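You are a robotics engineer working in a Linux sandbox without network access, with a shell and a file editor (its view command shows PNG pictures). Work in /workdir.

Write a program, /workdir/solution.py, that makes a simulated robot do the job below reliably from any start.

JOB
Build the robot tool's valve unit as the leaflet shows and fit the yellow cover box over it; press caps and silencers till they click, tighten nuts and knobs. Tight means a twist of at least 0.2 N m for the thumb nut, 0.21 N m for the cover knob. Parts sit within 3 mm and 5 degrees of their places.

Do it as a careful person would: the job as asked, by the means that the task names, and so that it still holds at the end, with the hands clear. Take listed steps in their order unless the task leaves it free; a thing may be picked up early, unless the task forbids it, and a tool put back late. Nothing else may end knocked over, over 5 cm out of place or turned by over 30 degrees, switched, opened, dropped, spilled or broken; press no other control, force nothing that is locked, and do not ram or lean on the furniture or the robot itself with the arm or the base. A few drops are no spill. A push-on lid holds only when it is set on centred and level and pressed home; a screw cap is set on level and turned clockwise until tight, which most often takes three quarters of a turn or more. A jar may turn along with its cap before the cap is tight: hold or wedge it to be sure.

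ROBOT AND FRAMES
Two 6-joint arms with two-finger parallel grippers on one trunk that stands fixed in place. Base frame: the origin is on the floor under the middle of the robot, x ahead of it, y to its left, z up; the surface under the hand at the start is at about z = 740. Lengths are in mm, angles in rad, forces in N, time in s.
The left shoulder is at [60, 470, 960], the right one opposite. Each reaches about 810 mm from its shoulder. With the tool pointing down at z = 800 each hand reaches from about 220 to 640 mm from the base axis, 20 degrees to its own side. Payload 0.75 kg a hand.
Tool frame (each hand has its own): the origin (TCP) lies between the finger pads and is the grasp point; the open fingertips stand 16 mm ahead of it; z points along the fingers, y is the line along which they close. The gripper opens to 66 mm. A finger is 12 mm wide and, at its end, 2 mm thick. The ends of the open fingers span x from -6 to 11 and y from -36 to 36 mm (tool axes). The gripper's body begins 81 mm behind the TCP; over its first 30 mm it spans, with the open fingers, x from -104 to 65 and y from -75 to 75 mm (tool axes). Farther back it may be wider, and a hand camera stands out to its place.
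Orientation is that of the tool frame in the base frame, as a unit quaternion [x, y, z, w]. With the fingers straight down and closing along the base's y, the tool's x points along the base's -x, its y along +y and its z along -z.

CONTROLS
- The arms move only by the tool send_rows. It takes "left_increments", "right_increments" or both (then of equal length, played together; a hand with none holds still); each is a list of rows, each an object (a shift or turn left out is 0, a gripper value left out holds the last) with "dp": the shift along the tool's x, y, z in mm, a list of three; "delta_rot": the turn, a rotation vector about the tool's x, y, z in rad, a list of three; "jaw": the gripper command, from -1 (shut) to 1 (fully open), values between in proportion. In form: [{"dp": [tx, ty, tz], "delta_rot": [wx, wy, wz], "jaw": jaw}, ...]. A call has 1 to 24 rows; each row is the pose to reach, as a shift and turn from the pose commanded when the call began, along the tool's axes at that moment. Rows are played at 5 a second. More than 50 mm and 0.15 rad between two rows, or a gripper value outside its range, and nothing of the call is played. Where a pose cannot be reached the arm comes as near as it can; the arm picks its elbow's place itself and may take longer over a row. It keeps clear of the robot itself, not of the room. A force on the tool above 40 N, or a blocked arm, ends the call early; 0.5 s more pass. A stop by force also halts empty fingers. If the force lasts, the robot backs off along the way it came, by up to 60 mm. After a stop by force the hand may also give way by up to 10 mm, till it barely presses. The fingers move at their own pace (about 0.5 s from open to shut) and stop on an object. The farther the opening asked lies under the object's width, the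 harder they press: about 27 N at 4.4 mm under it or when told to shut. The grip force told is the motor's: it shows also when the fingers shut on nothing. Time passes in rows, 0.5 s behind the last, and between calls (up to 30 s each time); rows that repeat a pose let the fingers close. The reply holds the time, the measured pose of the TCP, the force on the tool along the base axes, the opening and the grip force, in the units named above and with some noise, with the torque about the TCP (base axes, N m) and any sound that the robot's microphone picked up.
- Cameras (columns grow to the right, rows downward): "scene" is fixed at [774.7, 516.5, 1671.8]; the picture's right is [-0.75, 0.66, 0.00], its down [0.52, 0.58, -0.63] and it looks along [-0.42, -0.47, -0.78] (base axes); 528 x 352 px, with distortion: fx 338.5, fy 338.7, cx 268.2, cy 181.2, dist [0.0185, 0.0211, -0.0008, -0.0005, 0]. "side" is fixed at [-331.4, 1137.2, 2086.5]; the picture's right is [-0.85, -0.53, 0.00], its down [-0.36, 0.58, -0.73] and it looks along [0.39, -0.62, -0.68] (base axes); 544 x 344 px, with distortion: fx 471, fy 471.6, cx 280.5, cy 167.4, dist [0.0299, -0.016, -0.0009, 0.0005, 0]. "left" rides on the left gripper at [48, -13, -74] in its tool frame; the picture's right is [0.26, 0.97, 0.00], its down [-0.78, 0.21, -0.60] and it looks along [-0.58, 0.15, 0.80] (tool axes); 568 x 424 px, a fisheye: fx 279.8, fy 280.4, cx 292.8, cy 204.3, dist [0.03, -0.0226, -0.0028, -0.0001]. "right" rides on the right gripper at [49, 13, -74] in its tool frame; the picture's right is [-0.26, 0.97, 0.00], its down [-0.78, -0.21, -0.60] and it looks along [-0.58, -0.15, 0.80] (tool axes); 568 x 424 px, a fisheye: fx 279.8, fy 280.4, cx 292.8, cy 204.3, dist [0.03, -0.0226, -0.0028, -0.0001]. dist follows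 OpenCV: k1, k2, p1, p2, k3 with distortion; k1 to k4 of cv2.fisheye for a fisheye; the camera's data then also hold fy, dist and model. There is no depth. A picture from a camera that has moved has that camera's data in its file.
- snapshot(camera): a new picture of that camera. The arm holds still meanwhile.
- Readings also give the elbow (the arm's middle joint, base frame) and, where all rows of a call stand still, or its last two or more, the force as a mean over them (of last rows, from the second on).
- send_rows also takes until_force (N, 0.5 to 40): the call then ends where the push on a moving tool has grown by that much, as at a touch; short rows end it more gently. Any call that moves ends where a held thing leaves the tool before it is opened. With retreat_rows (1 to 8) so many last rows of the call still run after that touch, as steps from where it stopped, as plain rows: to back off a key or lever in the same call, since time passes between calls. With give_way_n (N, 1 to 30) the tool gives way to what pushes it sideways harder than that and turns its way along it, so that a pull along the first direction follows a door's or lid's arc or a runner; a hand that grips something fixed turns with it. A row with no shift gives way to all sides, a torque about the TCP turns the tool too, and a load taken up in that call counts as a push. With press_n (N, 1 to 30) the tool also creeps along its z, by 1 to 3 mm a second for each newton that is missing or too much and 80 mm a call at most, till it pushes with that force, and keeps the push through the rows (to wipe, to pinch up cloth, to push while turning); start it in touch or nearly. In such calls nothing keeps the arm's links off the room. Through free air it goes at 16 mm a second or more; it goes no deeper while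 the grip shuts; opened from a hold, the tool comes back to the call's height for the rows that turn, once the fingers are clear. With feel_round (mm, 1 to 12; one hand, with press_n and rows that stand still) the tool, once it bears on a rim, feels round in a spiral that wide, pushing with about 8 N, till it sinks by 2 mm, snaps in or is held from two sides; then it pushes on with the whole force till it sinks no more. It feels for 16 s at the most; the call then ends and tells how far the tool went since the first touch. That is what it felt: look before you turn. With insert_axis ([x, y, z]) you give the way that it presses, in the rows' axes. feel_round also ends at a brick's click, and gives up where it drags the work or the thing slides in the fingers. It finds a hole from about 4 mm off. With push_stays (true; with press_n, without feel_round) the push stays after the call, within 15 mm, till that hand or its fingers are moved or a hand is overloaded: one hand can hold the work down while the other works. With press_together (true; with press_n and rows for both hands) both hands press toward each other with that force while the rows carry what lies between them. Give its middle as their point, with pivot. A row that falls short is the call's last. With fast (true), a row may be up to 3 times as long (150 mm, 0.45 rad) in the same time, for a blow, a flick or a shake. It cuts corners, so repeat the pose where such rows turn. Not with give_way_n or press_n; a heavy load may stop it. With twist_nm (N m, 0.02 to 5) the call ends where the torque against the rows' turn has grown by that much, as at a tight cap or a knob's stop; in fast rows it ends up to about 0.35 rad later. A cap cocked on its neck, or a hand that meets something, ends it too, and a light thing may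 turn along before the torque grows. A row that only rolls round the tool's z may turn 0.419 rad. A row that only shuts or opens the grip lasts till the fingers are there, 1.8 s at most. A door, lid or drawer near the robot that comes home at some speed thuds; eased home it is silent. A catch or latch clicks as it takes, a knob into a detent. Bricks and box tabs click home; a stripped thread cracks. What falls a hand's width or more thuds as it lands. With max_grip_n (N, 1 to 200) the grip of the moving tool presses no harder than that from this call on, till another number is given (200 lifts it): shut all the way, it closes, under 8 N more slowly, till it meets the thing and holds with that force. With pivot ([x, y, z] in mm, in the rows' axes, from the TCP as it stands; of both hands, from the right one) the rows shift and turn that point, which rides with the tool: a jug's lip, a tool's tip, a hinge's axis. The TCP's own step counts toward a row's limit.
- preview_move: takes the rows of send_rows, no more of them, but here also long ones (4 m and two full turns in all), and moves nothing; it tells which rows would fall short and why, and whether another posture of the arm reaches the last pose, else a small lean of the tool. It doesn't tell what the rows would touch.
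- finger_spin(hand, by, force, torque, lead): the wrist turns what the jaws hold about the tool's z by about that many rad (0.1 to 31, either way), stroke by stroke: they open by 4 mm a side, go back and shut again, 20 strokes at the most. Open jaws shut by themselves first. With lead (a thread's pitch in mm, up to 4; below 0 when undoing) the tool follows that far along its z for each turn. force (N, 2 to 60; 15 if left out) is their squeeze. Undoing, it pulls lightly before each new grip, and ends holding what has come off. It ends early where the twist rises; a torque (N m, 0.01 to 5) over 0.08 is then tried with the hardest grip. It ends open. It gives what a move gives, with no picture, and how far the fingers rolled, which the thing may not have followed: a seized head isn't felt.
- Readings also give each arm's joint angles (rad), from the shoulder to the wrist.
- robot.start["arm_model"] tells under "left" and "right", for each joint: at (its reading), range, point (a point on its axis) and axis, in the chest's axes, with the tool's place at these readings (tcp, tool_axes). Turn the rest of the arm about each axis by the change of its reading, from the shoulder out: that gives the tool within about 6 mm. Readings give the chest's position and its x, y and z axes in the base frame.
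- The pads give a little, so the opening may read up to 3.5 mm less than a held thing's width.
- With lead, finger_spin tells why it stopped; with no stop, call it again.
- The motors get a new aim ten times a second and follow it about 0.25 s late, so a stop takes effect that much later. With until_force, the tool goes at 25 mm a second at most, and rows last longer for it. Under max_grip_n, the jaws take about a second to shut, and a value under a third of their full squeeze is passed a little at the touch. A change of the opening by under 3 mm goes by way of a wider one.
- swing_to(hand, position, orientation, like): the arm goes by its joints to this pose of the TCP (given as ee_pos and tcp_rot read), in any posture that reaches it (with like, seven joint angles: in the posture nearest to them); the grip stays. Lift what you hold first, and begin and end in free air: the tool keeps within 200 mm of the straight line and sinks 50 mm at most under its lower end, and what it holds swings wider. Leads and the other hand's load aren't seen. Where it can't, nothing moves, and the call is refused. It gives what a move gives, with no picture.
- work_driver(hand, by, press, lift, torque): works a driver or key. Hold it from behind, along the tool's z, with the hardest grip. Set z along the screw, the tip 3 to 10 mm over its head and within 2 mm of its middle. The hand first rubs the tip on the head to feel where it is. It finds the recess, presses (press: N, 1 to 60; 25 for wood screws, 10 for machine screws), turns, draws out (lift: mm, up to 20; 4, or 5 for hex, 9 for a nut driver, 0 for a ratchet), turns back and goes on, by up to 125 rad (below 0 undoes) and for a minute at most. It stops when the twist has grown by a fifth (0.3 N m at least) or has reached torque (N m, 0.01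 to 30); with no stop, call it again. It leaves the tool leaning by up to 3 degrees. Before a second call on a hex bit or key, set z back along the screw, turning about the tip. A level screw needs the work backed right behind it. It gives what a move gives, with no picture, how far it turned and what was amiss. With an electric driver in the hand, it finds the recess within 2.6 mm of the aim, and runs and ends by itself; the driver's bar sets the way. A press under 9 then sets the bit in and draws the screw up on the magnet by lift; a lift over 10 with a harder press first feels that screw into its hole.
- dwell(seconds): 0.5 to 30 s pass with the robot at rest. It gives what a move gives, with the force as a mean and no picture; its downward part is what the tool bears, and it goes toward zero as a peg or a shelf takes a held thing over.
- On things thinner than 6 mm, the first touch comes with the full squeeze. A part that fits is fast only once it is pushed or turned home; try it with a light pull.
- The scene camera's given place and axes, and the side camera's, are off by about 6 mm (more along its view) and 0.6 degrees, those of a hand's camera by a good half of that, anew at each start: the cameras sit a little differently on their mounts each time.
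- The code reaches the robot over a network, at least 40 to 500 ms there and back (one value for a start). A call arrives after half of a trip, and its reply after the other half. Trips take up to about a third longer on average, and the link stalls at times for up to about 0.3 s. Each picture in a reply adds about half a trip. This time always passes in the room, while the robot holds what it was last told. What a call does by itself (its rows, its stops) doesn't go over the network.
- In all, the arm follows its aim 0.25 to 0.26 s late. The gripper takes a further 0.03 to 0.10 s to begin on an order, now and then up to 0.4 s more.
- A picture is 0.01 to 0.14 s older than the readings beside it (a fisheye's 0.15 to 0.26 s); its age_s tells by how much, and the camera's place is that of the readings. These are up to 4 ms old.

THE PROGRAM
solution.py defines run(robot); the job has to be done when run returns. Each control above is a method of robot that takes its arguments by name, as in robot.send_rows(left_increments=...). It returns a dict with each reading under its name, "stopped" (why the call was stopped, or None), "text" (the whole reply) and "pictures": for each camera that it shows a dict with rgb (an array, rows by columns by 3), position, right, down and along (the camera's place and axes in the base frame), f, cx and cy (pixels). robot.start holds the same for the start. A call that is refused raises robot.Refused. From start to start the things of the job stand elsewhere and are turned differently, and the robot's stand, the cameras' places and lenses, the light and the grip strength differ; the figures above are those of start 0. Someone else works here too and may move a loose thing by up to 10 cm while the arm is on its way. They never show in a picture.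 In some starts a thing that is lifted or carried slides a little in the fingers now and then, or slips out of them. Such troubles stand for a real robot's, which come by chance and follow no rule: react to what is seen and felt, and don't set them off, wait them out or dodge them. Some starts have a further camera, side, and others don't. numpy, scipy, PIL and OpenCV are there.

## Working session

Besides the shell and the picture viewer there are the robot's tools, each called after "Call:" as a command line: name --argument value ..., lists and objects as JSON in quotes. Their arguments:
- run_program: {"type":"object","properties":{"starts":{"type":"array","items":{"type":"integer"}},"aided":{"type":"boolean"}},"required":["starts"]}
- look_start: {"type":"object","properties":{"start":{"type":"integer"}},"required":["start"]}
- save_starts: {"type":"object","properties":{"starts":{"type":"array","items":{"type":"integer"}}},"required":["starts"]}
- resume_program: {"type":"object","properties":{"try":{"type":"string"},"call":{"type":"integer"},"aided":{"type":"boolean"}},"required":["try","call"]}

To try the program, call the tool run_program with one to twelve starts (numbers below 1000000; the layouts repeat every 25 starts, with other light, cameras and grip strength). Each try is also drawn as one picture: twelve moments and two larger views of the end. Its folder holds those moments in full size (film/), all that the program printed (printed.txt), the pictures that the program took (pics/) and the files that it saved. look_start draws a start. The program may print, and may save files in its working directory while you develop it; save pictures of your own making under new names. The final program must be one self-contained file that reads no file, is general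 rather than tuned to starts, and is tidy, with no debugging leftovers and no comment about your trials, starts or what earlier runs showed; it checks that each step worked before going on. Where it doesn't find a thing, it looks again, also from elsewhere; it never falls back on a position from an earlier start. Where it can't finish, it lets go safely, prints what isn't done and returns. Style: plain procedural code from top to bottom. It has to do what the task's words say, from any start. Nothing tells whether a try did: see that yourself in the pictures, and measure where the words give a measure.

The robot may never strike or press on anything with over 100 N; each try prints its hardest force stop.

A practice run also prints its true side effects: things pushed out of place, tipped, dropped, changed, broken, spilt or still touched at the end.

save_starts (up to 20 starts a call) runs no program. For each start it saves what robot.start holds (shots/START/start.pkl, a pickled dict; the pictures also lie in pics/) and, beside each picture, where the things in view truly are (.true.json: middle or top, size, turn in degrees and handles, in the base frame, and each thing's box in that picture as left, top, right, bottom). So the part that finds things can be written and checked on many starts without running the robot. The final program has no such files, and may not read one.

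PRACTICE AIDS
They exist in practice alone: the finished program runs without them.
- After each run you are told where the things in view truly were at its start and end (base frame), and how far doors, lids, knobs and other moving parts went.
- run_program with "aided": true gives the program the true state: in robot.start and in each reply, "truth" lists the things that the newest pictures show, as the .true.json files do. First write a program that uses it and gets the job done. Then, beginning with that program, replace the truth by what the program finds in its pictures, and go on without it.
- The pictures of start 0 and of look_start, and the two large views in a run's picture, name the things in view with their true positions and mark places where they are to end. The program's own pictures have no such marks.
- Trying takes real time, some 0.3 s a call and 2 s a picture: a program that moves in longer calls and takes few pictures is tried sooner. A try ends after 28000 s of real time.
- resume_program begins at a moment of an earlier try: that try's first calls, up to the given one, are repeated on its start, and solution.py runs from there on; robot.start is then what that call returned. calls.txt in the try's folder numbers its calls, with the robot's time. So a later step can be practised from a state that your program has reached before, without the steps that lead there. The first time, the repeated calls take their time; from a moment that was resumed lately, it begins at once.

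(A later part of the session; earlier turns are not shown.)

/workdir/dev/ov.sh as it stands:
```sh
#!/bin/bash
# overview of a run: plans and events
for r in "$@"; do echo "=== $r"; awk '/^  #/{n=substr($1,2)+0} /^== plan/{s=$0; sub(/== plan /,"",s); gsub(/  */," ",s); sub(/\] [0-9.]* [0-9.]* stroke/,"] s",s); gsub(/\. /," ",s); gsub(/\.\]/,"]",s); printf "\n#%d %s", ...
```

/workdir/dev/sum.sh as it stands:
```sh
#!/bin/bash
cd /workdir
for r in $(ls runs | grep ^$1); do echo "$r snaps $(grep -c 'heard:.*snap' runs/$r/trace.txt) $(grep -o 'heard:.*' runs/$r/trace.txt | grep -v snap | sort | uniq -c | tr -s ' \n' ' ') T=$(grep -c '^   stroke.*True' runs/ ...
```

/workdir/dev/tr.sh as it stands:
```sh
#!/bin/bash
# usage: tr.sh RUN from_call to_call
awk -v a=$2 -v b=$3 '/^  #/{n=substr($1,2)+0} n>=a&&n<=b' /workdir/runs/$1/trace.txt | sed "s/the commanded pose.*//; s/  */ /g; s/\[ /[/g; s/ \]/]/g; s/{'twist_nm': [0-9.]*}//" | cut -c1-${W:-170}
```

```bash
cd /workdir; dev/sum.sh 038
```

```text
038_start724 snaps 5  1 heard: thud  T=8  height 0.4 gap 0.6 
#321 thumb nut right cost 2.7 final w 26 tilt 8>8 [ 316 -243 740] [ 416 -124 824] s 315 STOP <thud> SLIPPED LOST
#625 knob right cost 13.3 REGRIP w 29 tilt 8>8 [ 406 -245 740] [290 -30 740] s 0 LOST
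#658 cover right cost 10.4 REGRIP w 11 tilt 0>0 [ 402 -391 740] [ 370 -330 740] s 0 LOST
038_start726 snaps 5  T=8  height 1.8 gap 3.4 height 0.2 gap 0.4 
#487 cover right cost 11.0 REGRIP w 11 tilt 0>0 [ 534 -332 740] [270 -60 747] s 0 LOST
038_start728 snaps 5  T=8  height 0.5 gap 0.7 
#295 thumb nut right cost 7.2 final w 26 tilt 24>24 [614 -96 740] [412 -75 824] s 210 pull17.2 pull1.7 1.2 1.8 2.3 2.9 3.5 4.1 4.7 5.3 5.6 5.8 6.0 6.1T 6.3 6.5 6.5T 5.6 5.8 6.0 6.2 6.3T STOP 6.4T
038_start729 snaps 2  T=0 
#46 valve left cost 17.7 REGRIP w 27 tilt 24>24 [569 18 751] [250 -80 751] s 0 LOST
#155 valve left cost 10.8 REGRIP w 54 tilt 45>45 [731 194 740] [ 250 -140 740] s 0 STOP SLIPPED LOST LOST
038_start731 snaps 5  T=8  height 1.7 gap 3.4 height -0.0 gap 0.5 
038_start734 snaps 5  T=9  height 0.7 gap 1.1 
 LOST
#689 knob right cost 9.9 final w 29 tilt 30>30 [ 498 -287 740] [479 -5 860] s 90 pull18.5 STOP pull18.5 pull0.3 0.6 0.9 1.2 1.6 1.9 2.2 2.5 2.8 3.1 3.4 3.7 4.1 4.4 4.7 5.0 5.3 5.6 5.9 6.2 6.6 6.9 7.1 
038_start737 snaps 5  1 heard: thud  T=8  height -0.2 gap 0.4 
#46 silencer left cost 0.5 final w 15 tilt 0>0 [394 388 740] [477 135 778] s 0 STOP <thud> SLIPPED LOST
#201 clamp bar left cost 4.2 final w 18 tilt 8>8 [230 373 752] [410 103 816] s 0 OOR
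#441 coil left cost 2.0 final w 26 tilt 24>24 [709 501 740] [439 55 816] s 0 SLIPPED STOP LOST
#502 cap left cost 1.0 final w 18 tilt 0>0 [421 501 740] [439 119 840] s 0 LOST
038_start738 snaps 5  T=9  height -0.0 gap 0.4 
 no
038_start742 snaps 1  T=0 
#75 silencer left cost 2.2 final w 15 tilt 24>24 [476 419 740] [478 -35 778] s 0 LOST LOST
038_start743 snaps 5  T=8  height 0.1 gap 0.4 
#443 coil left cost 0.8 final w 26 tilt 0>0 [413 429 740] [456 119 816] s 0 STOP SLIPPED LOST
038_start744 snaps 5  T=8  height 0.0 gap 0.3 
#221 thumb nut right cost 8.6 final w 26 tilt 24>24 [510 -86 740] [415 23 824] s 105 pull0.2 0.6 0.9 1.2 1.5 1.7 2.0 2.3 2.6 2.9 3.2 3.5 3.8 4.1 4.4 4.7 5.0 5.2 5.5 5.7 5.9 6.1 6.2T STOP 6.3T 5.6 5.8 
#447 coil left cost 0.8 final w 26 tilt 0>0 [512 591 740] [444 115 816] s 0 LOST
038_start747 snaps 5  T=8  height -0.0 gap 0.4 
#224 thumb nut right cost 9.6 final w 26 tilt 24>24 [593 -68 740] [416 26 824] s 105 pull1.3 0.6 0.9 1.2 1.5 1.7 2.0 2.3 2.6 2.9 3.2 3.5 3.8 4.1 4.4 4.7 5.0 5.2 5.5 5.7 5.9 6.1 STOP 6.3T 6.4T 5.6 5.8 
```

```bash
cd /workdir; grep "^part\|^fixture \[\|fitting" runs/038_start742/trace.txt | cut -c1-120; W=200 dev/tr.sh 038_start742 75 103 | grep -v "fit \|support" | cut -c1-150; ls runs | grep -E "start(17|117|317|417|517|617)"; cat dev/t87.py; cat dev/map.py | head -40
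```

```text
fitting [ 90.48 309.    -1.89]
fitting [278.79 -24.5    4.98]
fixture [427.77  -3.2 ] -0.025392803307998483
part cover           [ 414.5 -427.   813.9] yaw 145  mean 2.68 area 79074 share 0.92
part clamp bar       [252.1 245.9 756.4] yaw 18  mean 2.35 area 7758 share 0.68
part blanking block  [271.8  53.1 757.8] yaw 13  mean 3.02 area 6948 share 0.86
part valve           [469.7 171.9 751. ] yaw 170 LYING mean 2.58 area 6912 share 0.76
part valve           [411.9 406.2 774. ] yaw 151  mean 2.10 area 5274 share 0.86
part valve           [628.1 254.6 774. ] yaw 106  mean 1.88 area 5022 share 0.81
part thumb nut       [588.1 -17.7 747.5] yaw -0  mean 2.92 area 1800 share 0.95
part thumb nut       [ 607.2 -139.8  747.5] yaw -0  mean 2.93 area 1458 share 0.91
part silencer        [428.9 333.6 758.5] yaw 0  mean 2.85 area 1251 share 0.78
part silencer        [476.  419.  758.5] yaw -0  mean 2.58 area 1044 share 0.81
part cap             [596.5 167.8 746. ] yaw 0  mean 2.97 area 828 share 0.78
part cap             [346.3 292.6 746. ] yaw 0  mean 3.07 area 783 share 0.75
part cap             [631.1 449.1 746. ] yaw -0  mean 3.12 area 639 share 0.79
part knob            [ 379.1 -172.6  749.2] yaw 13  mean 2.40 area 2817 share 0.98
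part knob            [284.  -35.2 749.2] yaw 21  mean 1.97 area 3042 share 0.92
part coil            [416.2 252.5 752. ] yaw -0  mean 1.55 area 2502 share 0.94
part coil            [350.  501.1 752. ] yaw 0  mean 1.40 area 1764 share 0.98
part coil            [741.8 235.4 752. ] yaw 0  mean 1.25 area 1305 share 0.97
parts 18
 #75 t=158 l 4 let_go/rise [474.5 31.9 839.] off [-0.3 -0.3 -3.1] 0.7 deg F [1. -0. -8.] Tz -0.06 w 24.8 g 0.0 
CHECKPOINT 75 cpu 14 real 180
== plan silencer left cost 2.2 final w 15 tilt 24>24 [476. 419. 740.] [478. -35. 778.] 31.0 25.0 stroke 0
 #76 t=163 l 24 pick/travel [475.2 418.8 811.] off [0.8 0.6 0.1] 0.5 deg F [2. -1. 4.] Tz 0.04 w 66.4 g 0.0 
 #77 picture 26 left
 LOST silencer [475.97 418.99 758.5]
 #78 t=167 l 11 <genexpr>/travel [395.7 414.4 991.1] off [-0.5 -1.2 0.7] 0.6 deg F [0. -0. -7.] Tz 0.01 w 66.4 g 0.1 
 #79 picture 27 left
 #80 t=170 l 9 <genexpr>/travel [417.7 473.7 990.1] off [0.6 0.7 -0.3] 0.3 deg F [-10. -1. -4.] Tz 0.03 w 66.4 g 0.0 
 #81 picture 28 left
 #82 t=174 l 16 <genexpr>/travel [421.1 360. 990.5] off [-0.9 -0.2 0.1] 0.3 deg F [-10. 4. -3.] Tz -0.04 w 66.4 g 0.1 
 #83 picture 29 left
 rough [439. 419.28 750.89] mean 2.6 945.0
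 #84 t=177 l 9 <genexpr>/travel [429.5 421.8 835.6] off [1.6 0.9 0.6] 0.5 deg F [3. -1. 5.] Tz -0.06 w 66.4 g 0.0 
 #85 picture 30 left
 #86 t=181 l 11 <genexpr>/travel [460.4 390.3 825.3] off [-0.9 -0.1 -2.3] 0.6 deg F [-13. 5. 2.] Tz 0.0 w 66.4 g 0.0 
 #87 picture 31 left
 #88 t=185 l 17 <genexpr>/travel [448.4 427.3 834.6] off [-0.3 0.4 -0.3] 0.4 deg F [15. -0. -4.] Tz 0.01 w 66.4 g 0.1 
 #89 picture 32 left
 close [439.94 419.9 748.55] tilt 95 mean 3.1 share 0.80 False
 LOST silencer [439.94 419.9 748.55]
 #90 t=189 l 9 <genexpr>/travel [360.4 417.3 981.] off [0.2 0.1 0.6] 0.5 deg F [11. -2. 0.] Tz -0.01 w 66.4 g 0.1 
 #91 picture 33 left
 #92 t=192 l 9 <genexpr>/travel [381. 473.8 980.4] off [-0.6 -0.6 -0.] 0.3 deg F [-8. -2. -2.] Tz -0.02 w 66.4 g 0.1 
 #93 picture 34 left
 #94 t=196 l 16 <genexpr>/travel [385.5 361.5 980.5] off [0.1 -0. 0.] 0.2 deg F [-9. 4. -4.] Tz -0.02 w 66.4 g 0.1 
 #95 picture 35 left
 rough [441.21 420.71 748.3] mean 2.7 909.0
 #96 t=200 l 9 <genexpr>/travel [430. 423.2 833.2] off [-0.1 0.9 0.7] 0.4 deg F [3. -1. 5.] Tz -0.05 w 66.4 g 0.1 
 #97 picture 36 left
 #98 t=203 l 11 <genexpr>/travel [462.4 391. 823.1] off [-1.2 -1. -1.9] 0.4 deg F [-12. 4. 3.] Tz -0.02 w 66.4 g 0.1 
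 #99 picture 37 left
 #100 t=208 l 17 <genexpr>/travel [450.9 428.8 831.6] off [-0. 0.4 -0.7] 0.3 deg F [12. -1. -4.] Tz -0.06 w 66.4 g 0.0 
 #101 picture 38 left
 close [440.18 420.02 748.55] tilt 95 mean 3.0 share 0.80 False
 #102 t=211 l 10 run/travel [290. 500.5 1011.5] off [-0. 0.5 1.5] 0.0 deg F [8. 1. 2.] Tz 0.04 w 66.4 g 0.1 
 #103 t=213 r 2 run/travel [290.3 -500.1 1010.6] off [0.3 -0.1 0.6] 0.2 deg F [-7. 0. -2.] Tz 0.01 w 65.9 g 0.0 
006_start17
018_start117
027_start517
exec(open('/workdir/dev/rf.py').read())
from cam import tile
run=sys.argv[1]; ims=[]
def vw(n):
    d=pickle.load(open(f'/workdir/runs/{run}/v/{n:03d}.pkl','rb')); job=unstrip(d['job']); return job,load_view(run,n,job)
for a in sys.argv[2:]:
    ns,p=a.split('@'); p=[float(x) for x in p.split(',')]
    for n in (range(int(ns.split('-')[0]),int(ns.split('-')[-1])+1)):
        job,v=vw(n); q=p if len(p)==3 else carry(tool_of(job[v['hand']],v['joints']),PAD)
        ims+=crops([v],q,int(os.environ.get('R',45)),int(os.environ.get('K',2)))
tile(ims,int(os.environ.get('N',6)),'/workdir/tmp/a.png',1)
import sys; sys.path.insert(0,'/workdir/dev')
from dry import *
ims=[]
for s in map(int,sys.argv[1:]):
    job=load(s)
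    for k in STEPS[:int(os.environ.get('K',0))]:
        for p,seat in zip([p for p in job['parts'] if p['kind'] is k],k['seats']): p.update(pose=job['fixture']@seat,placed=True)
    h=height_map(scene_of(job))[0]
    im=cv2.applyColorMap(np.uint8(np.clip((h>0)*40+h/3,0,255)),cv2.COLORMAP_TURBO)
    for hand in HANDS:
        for r in (600,700): cv2.circle(im,(int(SHOULDER[hand][1]-MAP_LOW[1]),int(SHOULDER[hand][0]-MAP_LOW[0])),r,(255,255,255))
    im=cv2.resize(im[::-1,::-1][100:800,120:1460],None,fx=.6,fy=.6,interpolation=cv2.INTER_AREA); cv2.putText(im,str(s),(10,30),0,1,(255,255,255),2); ims.append(im)
if len(ims)%2: ims.append(ims[0]*0)
cv2.imwrite('a.png',np.vstack([np.hstack(ims[i:i+2]) for i in range(0,len(ims),2)]))
```

```bash
cd /workdir; W=200 dev/tr.sh 038_start729 155 194 | grep -v "fit \|support" | cut -c1-170
```

```text
 #155 picture 40 right
 fixture 0.80 229 [-0.36 -0.06 -0.41 0.07 0.12 -0.03] [0.43 0.39 0.43 0.15 0.08 0.12]
CHECKPOINT 155 cpu 26 real 417
== plan valve left cost 10.8 REGRIP w 54 tilt 45>45 [731. 194. 740.] [250. -140. 740.] 66.0 66.0 stroke 0
 #156 t=337 r 21 travel/travel [289.6 -500.3 1010.2] off [-0.4 -0.3 0.2] 0.2 deg F [9. -0. 1.] Tz -0.01 w 64.3 g 0.0 
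 #157 t=342 l 23 pick/travel [724.8 192.1 838.3] off [-1. -4. -1.2] 0.4 deg F [-12. 4. 2.] Tz -0.01 w 64.4 g 0.0 
 #158 picture 41 left
 #159 t=345 l 5 pick/come_down [726.2 200.7 828.6] off [1.5 3.4 3.4] 0.3 deg F [-1. 0. 4.] Tz -0.01 w 64.4 g 0.1 
 #160 t=346 l 4 pick/come_down [725.6 197.3 826.7] off [0.8 0. 1.4] 0.3 deg F [-9. 4. 4.] Tz -0.02 w 64.4 g 0.1 
 #161 t=349 l 8 make_move/pick [724.9 195.8 779.] off [0.2 -1.5 2.4] 0.2 deg F [-19. 7. 6.] Tz -0.02 w 64.4 g 0.0 
 #162 t=350 l 1 make_move/pick [726. 198. 778.] off [1.3 0.7 1.4] 0.4 deg F [-2. 0. 2.] Tz 0.04 w 64.4 g 0.1 
 #163 t=352 l 1 ke_move/pick/set_fingers [726. 198.2 777.7] off [1.3 0.9 1.1] 0.4 deg F [3. -1. 3.] Tz 0.04 w 53.2 g 27.5 
 #164 t=353 l 3 pick/rise [724.1 198.7 799.2] off [-1.9 0.4 -8.5] 1.0 deg F [22. -8. -10.] Tz 0.02 w 53.2 g 28.1 
 #165 t=355 l 24 put/travel [726.1 198. 941.9] off [473.7 333.9 137.6] 97.7 deg F [11. -5. 3.] Tz 0.01 w 0.0 g 21.3 stopped in row 8 (left hand): the held thing left the 
 SLIPPED or stuck
 #166 t=356 l 1 ove/put_back/set_fingers [726.1 198. 941.5] off [473.7 333.9 137.2] 97.7 deg F [12. -4. 2.] Tz -0.06 w 0.0 g 20.9 
 #167 t=357 l 1 _move/let_go/set_fingers [725.9 198.1 941.] off [473.5 334. 136.7] 97.7 deg F [11. -4. 2.] Tz 0.0 w 0.0 g 20.8 
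 #168 t=360 l 7 let_go/rise [721.4 200.4 1022.2] off [-0.8 0.8 21.2] 2.1 deg F [-22. 8. -5.] Tz -0.02 w 0.0 g 20.4 
 LOST valve [730.36 196.09 774.05]
 #169 t=362 l 6 <genexpr>/travel [609.4 230.9 982.8] off [0.6 -0.8 -1.9] 0.4 deg F [21. -10. 2.] Tz 0.01 w 65.8 g 0.0 
 #170 picture 42 left
 #171 t=365 l 9 <genexpr>/travel [650.6 356.6 945.5] off [0.5 3. 0.6] 0.5 deg F [1. 0. 4.] Tz -0.02 w 65.8 g 0.0 
 #172 picture 43 left
 #173 t=370 l 20 <genexpr>/travel [569.2 110.7 946.9] off [-3.7 -5.2 2.1] 0.9 deg F [-16. 16. -3.] Tz -0.19 w 65.8 g 0.1 
 #174 picture 44 left
 rough [671.62 133.36 751.26] mean 1.8 4743.0
 #175 t=375 l 11 <genexpr>/travel [632.8 158.5 861.] off [4.1 4.4 4.7] 0.8 deg F [-8. 4. 3.] Tz 0.01 w 65.8 g 0.1 
 #176 picture 45 left
 #177 t=378 l 10 <genexpr>/travel [646.5 204.9 834.7] off [-2.4 1.9 -5.7] 0.8 deg F [-7. 1. 4.] Tz -0.03 w 65.8 g 0.1 
 #178 picture 46 left
 #179 t=384 l 24 <genexpr>/travel [564.8 94.8 870.9] off [-1.1 -1.2 -0.2] 0.1 deg F [-6. 7. 2.] Tz -0.07 w 65.8 g 0.1 
 #180 picture 47 left
 close [672.34 133.52 750.69] tilt 90 mean 2.2 share 0.84 False
 LOST valve [672.34 133.52 750.69]
 #181 t=390 l 9 <genexpr>/travel [556.6 183.2 960.5] off [1. 0.4 -0.8] 0.2 deg F [17. -10. 1.] Tz 0.01 w 65.8 g 0.1 
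 #182 picture 48 left
 #183 t=394 l 10 <genexpr>/travel [625.4 251.5 963.8] off [0.7 0.7 2.5] 0.5 deg F [-9. 2. -1.] Tz 0.09 w 65.8 g 0.0 
 #184 picture 49 left
 #185 t=399 l 19 <genexpr>/travel [502.9 68.8 919.9] off [-3.9 -3. -1.6] 0.9 deg F [8. -10. -3.] Tz 0.03 w 65.8 g 0.1 
 #186 picture 50 left
 rough [655.61 143.81 777.16] mean 1.2 4563.0
 #187 t=403 l 10 <genexpr>/travel [616.2 169.5 885.8] off [3.5 5. 3.6] 0.9 deg F [-15. 7. -0.] Tz 0.01 w 65.8 g 0.1 
 #188 picture 51 left
 #189 t=406 l 10 <genexpr>/travel [633.1 214.3 865.6] off [0.4 0.9 -0.7] 0.5 deg F [-7. 1. 3.] Tz 0.05 w 65.8 g 0.1 
 #190 picture 52 left
 #191 t=412 l 22 <genexpr>/travel [584.3 117.5 867.3] off [-1.8 -3.3 1.1] 0.4 deg F [-2. 2. 3.] Tz 0.09 w 65.8 g 0.0 
 #192 picture 53 left
 close [672.6 133.58 750.69] tilt 90 mean 2.2 share 0.84 False
 #193 t=420 l 22 run/travel [290.7 502. 1008.8] off [0.7 2. -1.2] 0.4 deg F [8. 0. 2.] Tz 0.01 w 65.8 g 0.1 
 #194 t=421 r 2 run/travel [292.2 -500.6 1009.7] off [2.2 -0.6 -0.3] 0.2 deg F [-6. 1. -3.] Tz 0.02 w 64.3 g 0.1 
```

```bash
cd /workdir; R=70 K=2 N=4 python dev/t87.py 038_start742 7-11@460,420,750 26-28@460,420,750 30-32@440,420,750; cp tmp/a.png tmp/b.png; R=100 K=2 N=3 python dev/t87.py 038_start729 42-47@672,133,750; cat dev/rf.py; cat dev/dry.py
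```

```text
# re-run the finding on a run's survey pictures
import sys,os,pickle,glob,time; sys.path.insert(0,'/workdir'); sys.path.insert(0,'/workdir/dev'); os.chdir('/workdir/tmp')
import solution as S
from solution import *
np.set_printoptions(precision=2,suppress=True,linewidth=200)
def load_view(run,n,job):
    d=pickle.load(open(f'/workdir/runs/{run}/v/{n:03d}.pkl','rb')); arm=job[d['hand']]
    v=make_view(d['picture'],tool_of(arm,d['joints'])@mount_of(arm),table_span(job),d['job'][d['hand']]['table'])
    v.update(joints=d['joints'],hand=d['hand'],width=d['width'],other_joints=d['job'][other_hand(d['hand'])]['joints'],k=n); return v
def load(run):
    f=min(glob.glob(f'/workdir/runs/{run}/c/*.pkl'),key=lambda p:int(p.split('/')[-1][:-4]))
    job=unstrip(pickle.load(open(f,'rb'))); views=[load_view(run,n,job) for n in range(job['npic']+1)]
    return job,views
def crops(views,p,R=30,K=3,most=12):
    from cam import tile
    ims=[]
    for v in views:
        u=project(v,np.array(p,float))
        if in_picture(v,u,0):
            im=cv2.getRectSubPix(v['rgb'],(2*R,2*R),tuple(u.tolist())); im=cv2.resize((255*(im/255.)**.75).astype(np.uint8),None,fx=K,fy=K,interpolation=cv2.INTER_CUBIC)
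            cv2.putText(im,str(v['k']),(4,16),0,.55,(255,255,0),2); ims.append(im)
    return ims[:most]
import sys,os,pickle,time,numpy as np
sys.path.insert(0,'/workdir'); os.chdir('/workdir/tmp')
import solution as S
from solution import *
ONLY=os.environ.get('ONLY'); out=[]
def play(job,arm,path,opening=None,push=None,**o):
    s=S.slack(arm,np.array(path)).min()
    if s<-0.02: out.append('OOR%.2f:%s'%(s,sys._getframe(1).f_code.co_name))
    j=S.joints_for(arm,np.array(path))
    if arm['held'] and arm['held']['kind'] is COVER:
        t=max(angle_between((p@arm['held']['in_hand'])[:3,2],Z) for p in path)/DEG
        if t>8: out.append('swing%.0f'%t)
        job['elbow']=min(job.get('elbow',9),j[:,2].min())
    arm['joints']=arm['command']=np.clip(j[-1],JOINT_LOW,JOINT_HIGH)
    if opening is not None: arm['opening']=arm['width']=opening
    return dict(short=False,stopped=None,text='snap')
def set_fingers(job,arm,o): arm['opening']=o; arm['width']=o or job['mv']['width']
def sight_held(job,view,arm): arm['held']['pose']=tool_of(arm)@arm['held']['in_hand']
def trace_move(m):
    m['arm']['_']=0; JOB['mv']=m; p=m['part']; g=m['grip']
    out.append('| %s%s %s%.0f>%.0f%s(%.1f)'%(p['kind']['name'][-4:],'L' if p['pose'][2,2]<.9 else '',m['arm']['hand'][0],angle_between((p['pose']@g)[:3,2],-Z)/DEG,angle_between((m['seat']@g)[:3,2],-Z)/DEG,('s%.0f'%(m['stroke']/DEG) if m['stroke'] else '') if m['final'] else '@%d,%d'%tuple(m['seat'][:2,3]),m['cost']))
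def say(*a):
    if 'no route' in str(a[0]): out.append('NOROUTE:'+sys._getframe(2).f_code.co_name)
def screw_down(job,part): part['tight']=True
for k,v in dict(play=play,set_fingers=set_fingers,sight_held=sight_held,trace_move=trace_move,say=say,screw_down=screw_down,look=lambda *a:None,sight_part=lambda *a:True,fixture_shift=lambda *a:np.eye(4),sits_right=lambda *a:True,start_thread=lambda *a:True,push_in=lambda *a:True,checkpoint=lambda j:0).items(): setattr(S,k,v)
def load(s):
    global JOB
    JOB=job=unstrip(pickle.load(open(f'found_{s}.pkl','rb')))
    for h in HANDS: job[h].update(parked=True,joints=joints_for(job[h],PARKED[h]),held=None,width=66,opening=66)
    job['clicked']=True; return job
if __name__=='__main__':
  for s in map(int,sys.argv[1:]):
    job=load(s); t0=time.time(); out.clear()
    for k in STEPS:
        if ONLY and not any(o in k['name'] for o in ONLY.split(',')):
            for p,seat in zip([p for p in job['parts'] if p['kind'] is k],k['seats']):
                if STEPS.index(k)<max(i for i,q in enumerate(STEPS) if any(o in q['name'] for o in ONLY.split(','))): p.update(pose=job['fixture']@seat,placed=True)
            continue
        if not ONLY or k is COVER:
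            S.clear_way(job,k)
        for seat in k['seats']:
            if not S.install(job,k,seat): out.append('FAILED '+k['name'])
    txt=' '.join(out).split('| ')
    if not ONLY: txt=[t for t in txt if any(c in t for c in('@','NO','OOR','FAIL','swing')) or t and float(t.split('(')[1].split(')')[0])>5]
    print(s,job['fixture'][:2,3].round(),'| '.join(txt),'elbow %.2f'%job.get('elbow',0),'%.0fs'%(time.time()-t0),flush=True)
```

View /workdir/tmp/b.png

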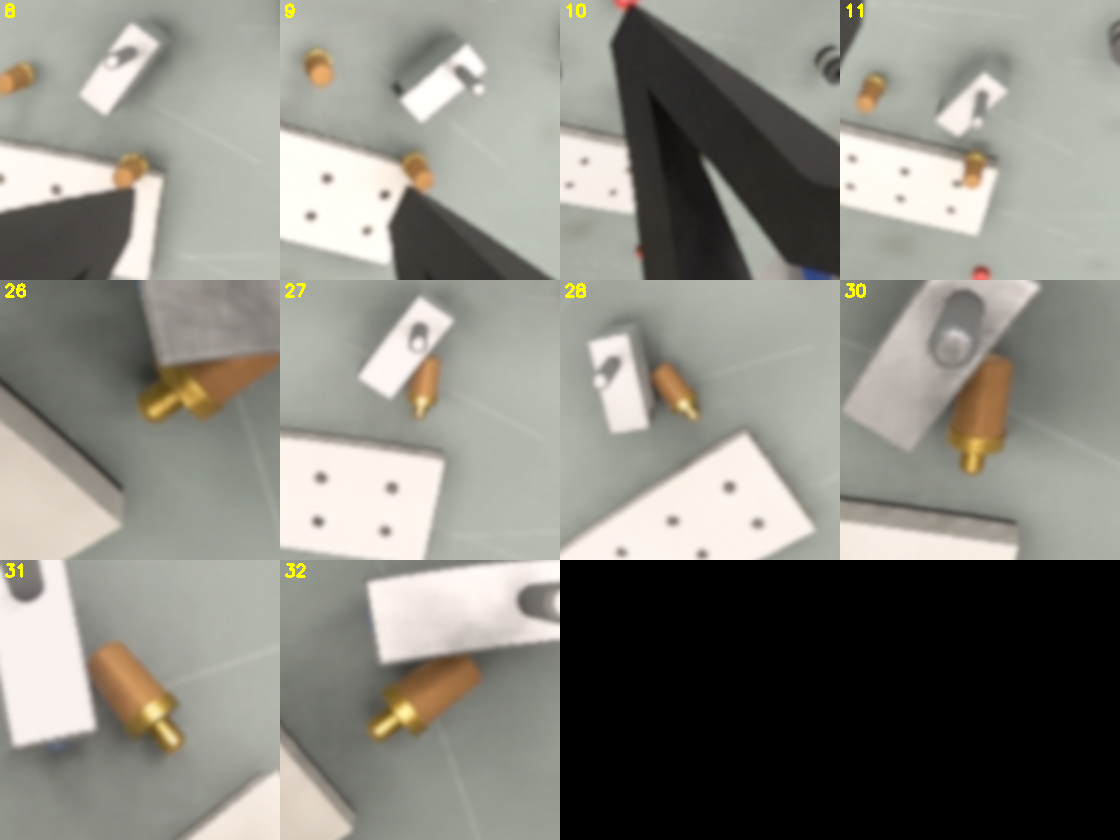

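View /workdir/tmp/a.png

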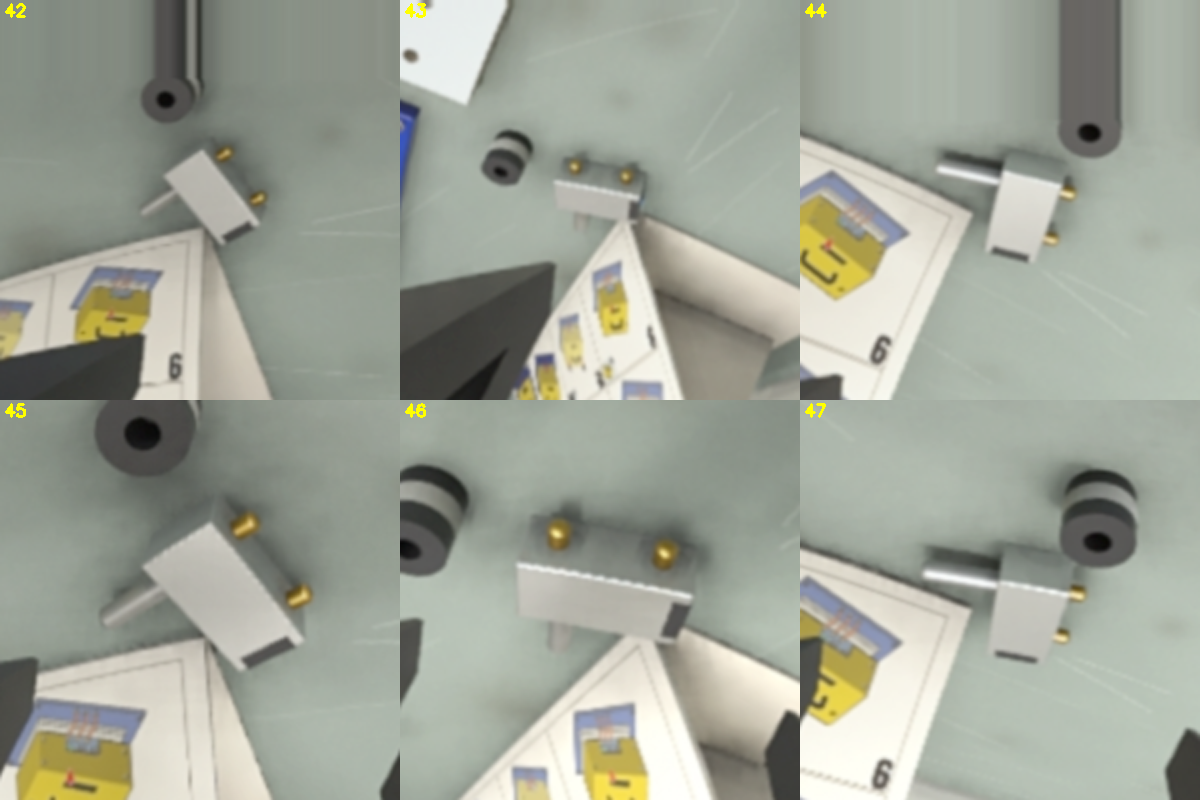

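```bash
cd /workdir && wc -l src/*.py && cat src/f_plan.py
```

```text
   101 src/a_head.py
    75 src/b_solids.py
   181 src/b_things.py
    30 src/c_colours.py
   234 src/d_vision.py
   284 src/e_arm.py
   283 src/f_plan.py
   125 src/g_survey.py
   302 src/h_find.py
   446 src/i_handle.py
    59 src/j_run.py
    60 src/z_dev.py
  2180 total

# ------------------------------------------------------------------ keeping clear of things

MAP_LOW, MAP_SHAPE = np.array([40.0, -790]), (900, 1580)
MARGINS = (0, 1, 2, 4, 7, 12, 18)
PARKED = dict(left=tool_pose((290, 500, 1010)), right=tool_pose((290, -500, 1010)))


def scene_of(job, *without):
    """Everything that stands on the table, as (model, pose)."""
    scene = [(FIXTURE, job["fixture"])] + job["others"]
    return scene + [(part["kind"]["model"], part["pose"]) for part in job["parts"] if not any(part is one for one in without)]


def height_map(scene):
    """For every square mm of the table, how high a point must be to keep each of the margins."""
    top = np.zeros(MAP_SHAPE, np.int16)
    for model, frame in scene:
        for piece in model:
            corners = carry(frame, piece["corners"])[:, :2] - MAP_LOW
            low, high = np.clip([corners.min(0), corners.max(0) + 1], 0, MAP_SHAPE).astype(int)
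            cells = np.moveaxis(np.mgrid[low[0]:high[0], low[1]:high[1]], 0, -1) + MAP_LOW
            normals = piece["planes"][:, :3] @ frame[:3, :3].T
            rise = np.where(abs(normals[:, 2]) < 1e-6, 1e-6, normals[:, 2])
            heights = (normals @ frame[:3, 3] - piece["planes"][:, 3] - cells @ normals[:, :2].T) / rise - TABLE_Z
            roof, floor = heights[..., rise > 0].min(-1), heights[..., rise < 0].max(-1)
            patch = top[low[0]:high[0], low[1]:high[1]]
            patch[:] = np.maximum(patch, np.where(roof >= floor, 4 * roof, 0))
    levels = []
    for margin in range(MARGINS[-1] + 1):
        if margin in MARGINS:
            levels.append(top + (2 if margin < 10 else 4) * margin)
        top = cv2.dilate(top, cv2.getStructuringElement(cv2.MORPH_RECT if margin % 2 else cv2.MORPH_CROSS, (3, 3)))
    return np.array(levels)


def room(heights, points):
    """For sets of points (set, xyz, point): the widest of the margins that all of a set keep; -1 where one touches."""
    row, column = (np.clip(points[:, k] - float(MAP_LOW[k] - 0.5), 0, MAP_SHAPE[k] - 1).astype(np.int32) for k in (0, 1))
    cells, rises, flat = row * MAP_SHAPE[1] + column, 4 * (points[:, 2] - TABLE_Z), heights.reshape(len(MARGINS), -1)
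    near = np.nonzero(flat[-1].take(cells) > rises)
    kept = np.full(len(points), len(MARGINS))
    np.minimum.at(kept, near[0], (flat.take(cells[near], 1) <= rises[near]).sum(0))
    return np.array((-1,) + MARGINS)[kept]


def hand_room(arm, heights, frames, opening, load=np.zeros((0, 3)), thinning=1):
    """The margin that hand, forearm and load keep at each of these tool poses."""
    own = np.float32(np.concatenate([hand_points(round(opening))[::thinning], load]).T)
    around = np.array([(0, 0, -40), (25, 25, -30), (25, -25, -30), (-25, 25, -30), (-25, -25, -30)])
    joints = joints_at(arm["hand"], frames)
    along = (about(2, joints[:, 0]) @ about(1, joints[:, 1] + joints[:, 2]))[..., 2:]
    forearm = frames[:, :3, 3:] - HAND_LENGTH * frames[:, :3, 2:3] - along * np.arange(0, 240, 15)
    found = [np.zeros(0)]
    for first in range(0, len(frames), 30 * thinning):
        some = slice(first, first + 30 * thinning)
        hand = np.float32(frames[some, :3, :3]) @ own + np.float32(frames[some, :3, 3:])
        found.append(room(heights, np.concatenate([hand] + [np.float32(forearm[some] + step[:, None]) for step in around], 2)))
    return np.concatenate(found)


def route(arm, heights, goal, lowest=0):
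    """A way to a pose: up, across as low as is safe, and down. None where there is none."""
    held, opening, load = arm["held"], OPEN, np.zeros((0, 3))
    if held:
        opening, load = arm["width"], carry(held["in_hand"], np.concatenate([held["kind"]["skin"]["points"], held["kind"]["corners"]]))
        load = np.concatenate([load, load - 0.15 * np.ptp(held["kind"]["corners"][:, 2]) * held["in_hand"][:3, 2]])
    start, best = tool_of(arm), (0, None)
    for level in range(max(lowest, 790), 1100, 30):
        high = [within_reach(arm, shifted(end, Z * (level - end[2, 3]))) if level > end[2, 3] + 8 else end for end in (start, goal)]
        across = between(arm, *high)
        up = straight(start, high[0], 25) + [high[0]] if high[0] is not start else []
        down = [high[1]] + straight(high[1], goal, 25) if high[1] is not goal else []
        path = np.array(up + across + down)
        slanted = [step for step in up + down if min(length(step[:2, 3] - end[:2, 3]) for end in (start, goal)) > 6]
        margin = hand_room(arm, heights, np.array(between(arm, *high, 14) + slanted), opening, load).min()
        if slack(arm, path).min() > min(0.005, slack(arm, start)) and margin > best[0]:
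            best = (margin, list(path))
        if best[0] == MARGINS[-1]:
            break
    return best[1]


def whole_arm(arm, joints):
    upper, shoulder = about(2, joints[0]) @ about(1, joints[1]), SHOULDER[arm["hand"]]
    return [(UPPER_LIMB, pose(shoulder, upper)), (LOWER_LIMB, pose(shoulder + upper @ UPPER_ARM, upper @ about(1, joints[2]))),
            (WHOLE_HAND, tool_of(arm, joints))]


def heights_for(job, arm):
    """The height map of all that an arm has to keep clear of, the other arm too."""
    other = job[other_hand(arm["hand"])]
    return height_map(scene_of(job, arm["held"]) + ([] if other["parked"] else whole_arm(other, other["joints"])))


def travel(job, arm, goal, opening=None):
    """Takes the tool to a pose over the top of everything, the other arm out of the way; returns whether it got there."""
    other = job[other_hand(arm["hand"])]
    if not other["parked"] and goal is not PARKED[arm["hand"]] and not other["held"]:
        travel(job, other, PARKED[other["hand"]])
    heights = heights_for(job, arm)
    for lowest in (0, 0, 970, 1030):
        path = route(arm, heights, goal, lowest)
        if path is None:
            say("no route", goal[:3, 3])  # DEV
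            return False
        arm["parked"] = False
        if not play(job, arm, path + path[-1:], opening)["stopped"] and length(tool_of(arm)[:3, 3] - goal[:3, 3]) < 25:
            arm["parked"] = goal is PARKED[arm["hand"]]
            return True
    return False


# ------------------------------------------------------------------ choosing grips

ROOM_COST = np.array([np.inf, 6.0, 2.5, 1.2, 0.5, 0.2, 0.0, 0.0])
TAKING, LEAVING = (16, 9), (10, 5)
REGRIP_COST = 5.0


def rise_for(kind, frame, tool):
    """How far above a grip the tool stops to look."""
    return max(carry(frame, kind["corners"])[:, 2].max() + 18 - carry(tool, (3, 0, 16))[2], 35)


def perched(kind, frame):
    """Whether a part at this pose stands on something other than the table."""
    return carry(frame, kind["corners"])[:, 2].min() > TABLE_Z + 2.5


def crowding(frames, points):
    """What it costs to come near the robot's own base, which the robot keeps about a centimetre from."""
    beyond = frames[:, ::2, :3] @ points.T + frames[:, ::2, 3:] - ROBOT_BASE[0]["corners"].max(0)[::2, None]
    return 0.3 * np.clip(11 - beyond.max(1).min(1), 0, 8)


def grip_costs(arm, heights, kind, frame, fitting=False, thinning=1, yaws=24):
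    """For each grip on a part at this pose: the least cost, and the tool pose, opening and stroke that go with it."""
    arm, turns = dict(arm, held=dict(kind=kind)), turns_round(yaws) if kind["round"] else kind["turns"]
    tools = frame @ turns @ np.array([grip["tool"] for grip in kind["grips"]])[:, None]
    above = tools + np.outer((0, 0, kind["approach"] if fitting else 50, 0), (0, 0, 0, 1))
    free, joints = np.minimum(slack(arm, tools), slack(arm, above)), joints_for(arm, above)
    lean, askew = np.arccos(np.clip(-tools[..., 2, 2], -1, 1)), abs(tools[..., 2, 1])
    allowed = [[grip["fits"] or not fitting] for grip in kind["grips"]] & (free > 0.03 * fitting) & (askew < 0.7) & (lean < 68 * DEG)
    costs = np.where(allowed, (1 + 1.8 * fitting) * (lean / (40 * DEG)) ** 2, np.inf)
    costs += 3 * askew + 8 * np.maximum(0.15 - free, 0) + 4 * (free < 0.03) + (3 + kind["weight"]) * np.maximum(0.9 + 0.07 * kind["weight"] - joints[..., 2], 0)
    widths = np.array([grip["width"] for grip in kind["grips"]])[:, None] + np.zeros(costs.shape)
    extra, openings, strokes = np.full(costs.shape, np.inf), np.zeros(costs.shape), np.zeros(costs.shape)
    for rank, spare in enumerate(LEAVING if fitting else TAKING):
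        for width in np.unique(widths):
            some = np.isfinite(costs) & (widths == width) & (extra > 0.6 * rank)
            opening = min(width + spare, OPEN)
            margins = hand_room(arm, heights, tools[some], opening, thinning=thinning)
            tight = ROOM_COST[np.searchsorted((-1,) + MARGINS, margins)] + 0.6 * rank
            tight += crowding(tools[some], hand_points(round(opening))[::3 + 2 * thinning])
            openings[some] = np.where(tight < extra[some], opening, openings[some])
            extra[some] = np.minimum(tight, extra[some])
    if fitting and kind["fixing"] == "screw":
        usable = unbroken = (free > 0.12) & (joints[..., 2] > 0.8) & (extra < 1.5)
        for step in range(1, len(turns)):
            unbroken = unbroken & np.roll(usable, step, 1)
            strokes += unbroken * 2 * np.pi / len(turns)
        costs += np.where(strokes > 0.5, 10 / (strokes + 1e-9), np.inf)
    else:
        costs += 0.15 * abs(joints[..., 5]) + 0.75 * (not fitting and perched(kind, frame))
    each, best = np.arange(len(costs)), np.argmin(costs + extra, 1)
    found = dict(cost=costs + extra, tool=tools, opening=openings, stroke=strokes, lean=lean, roll=joints[..., 5])
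    return {key: values[each, best] for key, values in found.items()}


def grips_at(job, heights, kind, frame, fitting=False, thinning=1):
    """grip_costs for both hands; where a round part is hard to get at, more finely."""
    for yaws in (24, 72):
        both = [grip_costs(job[hand], heights, kind, frame, fitting, thinning, yaws) for hand in HANDS]
        if min(each["cost"].min() for each in both) < 4 or thinning > 1 or fitting or not kind["round"]:
            break
    return dict({key: np.array([each[key] for each in both]) for key in both[0]}, frame=frame, rough=thinning > 1)


def carrying_costs(kind, source, ends):
    """What each grip costs at each end; a heavy part also swings out of level when a leaning hand rolls on the way."""
    costs, rolls = (np.array([end[key] for end in ends]) for key in ("cost", "roll"))
    return costs + 6 * kind["weight"] * source["lean"] * (1 - np.cos((rolls - source["roll"]) / 2))


def free_spots(heights, part, ledge=0):
    """Poses in which a part could rest on open table, upright or on its side if it lies so, where both arms reach well.

    ledge: the height of what it may partly stand on.
    """
    kind = part["kind"]
    open_table = cv2.distanceTransform((heights[0] <= 4 * ledge).astype(np.uint8), cv2.DIST_L2, 3)
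    spots = np.mgrid[220:620:10, -430:500:10].reshape(2, -1).T
    far = np.max([np.linalg.norm(spots - SHOULDER[hand][:2], axis=1) for hand in HANDS], 0)
    handy = np.minimum(open_table[tuple((spots - MAP_LOW).astype(int).T)], 60) - 0.12 * np.maximum(far, 560)
    choices = [(np.eye(4), [0] if kind["round"] else np.arange(0, 360 / len(kind["turns"]), 30))]
    lying = [rest for rest in kind["lying"] if abs(rest[2, 2]) < 0.2]
    if lying and part["pose"][2, 2] < 0.9:
        choices.append((max(lying, key=lambda rest: rest[2, :3] @ part["pose"][2, :3] > 0.7), np.arange(0, 360, 30)))
    frames = []
    for rest, yaws in choices:
        for yaw in yaws:
            frame = spin(Z, yaw * DEG) @ rest
            foot = (carry(frame, kind["skin"]["points"])[:, :2] + (spots - MAP_LOW)[:, None]).astype(np.int32)
            merit = np.where(open_table[foot[..., 0], foot[..., 1]].min(1) > 12, handy, -np.inf)
            lifts = heights[0][foot[..., 0], foot[..., 1]].max(1) / 8
            for _ in range(max(4, 12 // len(yaws))):
                best = np.argmax(merit)
                if np.isfinite(merit[best]) and (lifts[best] > 0) == (ledge > 0):
                    frames.append(shifted(frame, (*spots[best], TABLE_Z + lifts[best])))
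                merit[np.linalg.norm(spots - spots[best], axis=1) < 55] = -np.inf
    return frames


def plan_move(job, part, seat, regrips=True, aside=False, coming=()):
    """The best next move for a part: straight to its seat, or to a spot from which new grips get it there.

    coming: what will stand on the table before the part is taken again.
    """
    kind, heights = part["kind"], height_map(scene_of(job, part))
    holding = np.array([[job[hand]["held"] is part] for hand in HANDS])
    if holding.any():
        kind = dict(kind, grips=kind["grips"] + [dict(tool=inverse(part["in_hand"]), width=part["width"], cost=0.0, fits=True)])
    own = np.array([grip["cost"] for grip in kind["grips"]])
    source = grips_at(job, heights, kind, part["pose"])
    heights = np.maximum(heights, height_map(coming)) if coming else heights
    ends = [grips_at(job, heights, kind, job["fixture"] @ seat, True)]
    taking = source["cost"] + own + [[0.3 * job[hand]["parked"]] for hand in HANDS]
    if holding.any():
        taking = np.where(holding & (np.arange(len(own)) == len(own) - 1), 0, np.inf)
    if aside or regrips and (taking + carrying_costs(kind, source, ends)).min() > taking.min() + ends[0]["cost"].min() + REGRIP_COST + 1:
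        spots = free_spots(heights, part) + (free_spots(heights, part, 14) if kind is COVER else [])
        ends += [grips_at(job, heights, kind, spot, thinning=13) for spot in spots]
    while True:
        steps = np.array([(end["cost"] + own + carrying_costs(kind, end, ends)).min((1, 2)) for end in ends]) + REGRIP_COST
        onward = np.r_[0, steps[1:, 0]]
        for _ in range(2):
            onward = np.minimum(onward, (steps + onward).min(1))
        onward[0] = np.inf if aside else 0
        total = taking + carrying_costs(kind, source, ends) + onward[:, None, None]
        end, hand, grip = np.unravel_index(np.argmin(total), total.shape)
        if not ends[end]["rough"]:
            break
        ends[end] = grips_at(job, heights, kind, ends[end]["frame"])
    halts, onward[0] = [end], 0
    while halts[-1] and len(halts) < 4:
        halts.append(np.argmin(steps[halts[-1]] + onward))
    held = part["in_hand"] if holding.any() else inverse(source["tool"][hand, grip]) @ part["pose"]
    return dict(cost=total.min(), arm=job[HANDS[hand]], part=part, grip=inverse(held), width=kind["grips"][grip]["width"],
                origin=part["pose"], final=end == 0, opening=source["opening"][hand, grip], seat=ends[end]["tool"][hand, grip] @ held,
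                release=ends[end]["opening"][hand, grip], stroke=ends[end]["stroke"][hand, grip], halts=[ends[k]["frame"] for k in halts],
                least=(taking.min(1), ends[0]["cost"].min(1)),  # DEV
                )


def best_move(job, kind, seat):
    """The cheapest move towards a seat among the loose parts of a kind, or None. One that lies on the seat comes first."""
    parts = [part for part in job["parts"] if part["kind"] is kind and not part["placed"]]
    parts = [part for part in parts if length((middle_of(part) - carry(job["fixture"] @ seat, kind["middle"]))[:2]) < 20] or parts
    for regrips, limit in ((False, REGRIP_COST + 2), (True, np.inf)):
        moves = [move for move in (plan_move(job, part, seat, regrips) for part in parts) if move["cost"] < limit]
        if moves:
            return min(moves, key=lambda each: each["cost"])
    return None


def clearing_move(job, kind, cleared):
    """A move that takes a later part out of this step's way, or from where this step's parts would bar the way to it; else None."""
    later = [part for part in job["parts"] if NAMES.index(part["kind"]["name"]) > NAMES.index(kind["name"])]
    fitted, halts = [(kind["model"], job["fixture"] @ seat) for seat in kind["seats"]], []
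    if kind is COVER:
        move = best_move(dict(job, parts=[part for part in job["parts"] if part["kind"] is not KNOB]), kind, kind["seats"][0])
        halts = [(kind["model"], frame) for frame in move["halts"]] if move else []
    for part in later:
        if (length((part["pose"] - job["fixture"])[:2, 3]) < 270 or halts) and not any(part is each for each in cleared):
            heights = height_map(scene_of(job, part))
            then = grips_at(job, np.maximum(heights, height_map(fitted)), part["kind"], part["pose"])["cost"].min()
            barred = then > 4 and then > grips_at(job, heights, part["kind"], part["pose"])["cost"].min() + 2
            if barred or room(height_map(halts), carry(part["pose"], part["kind"]["corners"] + 30 * Z).T[None])[0] < MARGINS[-1]:
                move = plan_move(job, part, part["kind"]["seats"][0], aside=True, coming=fitted + halts)
                if np.isfinite(move["cost"]):
                    return move
    return None
```

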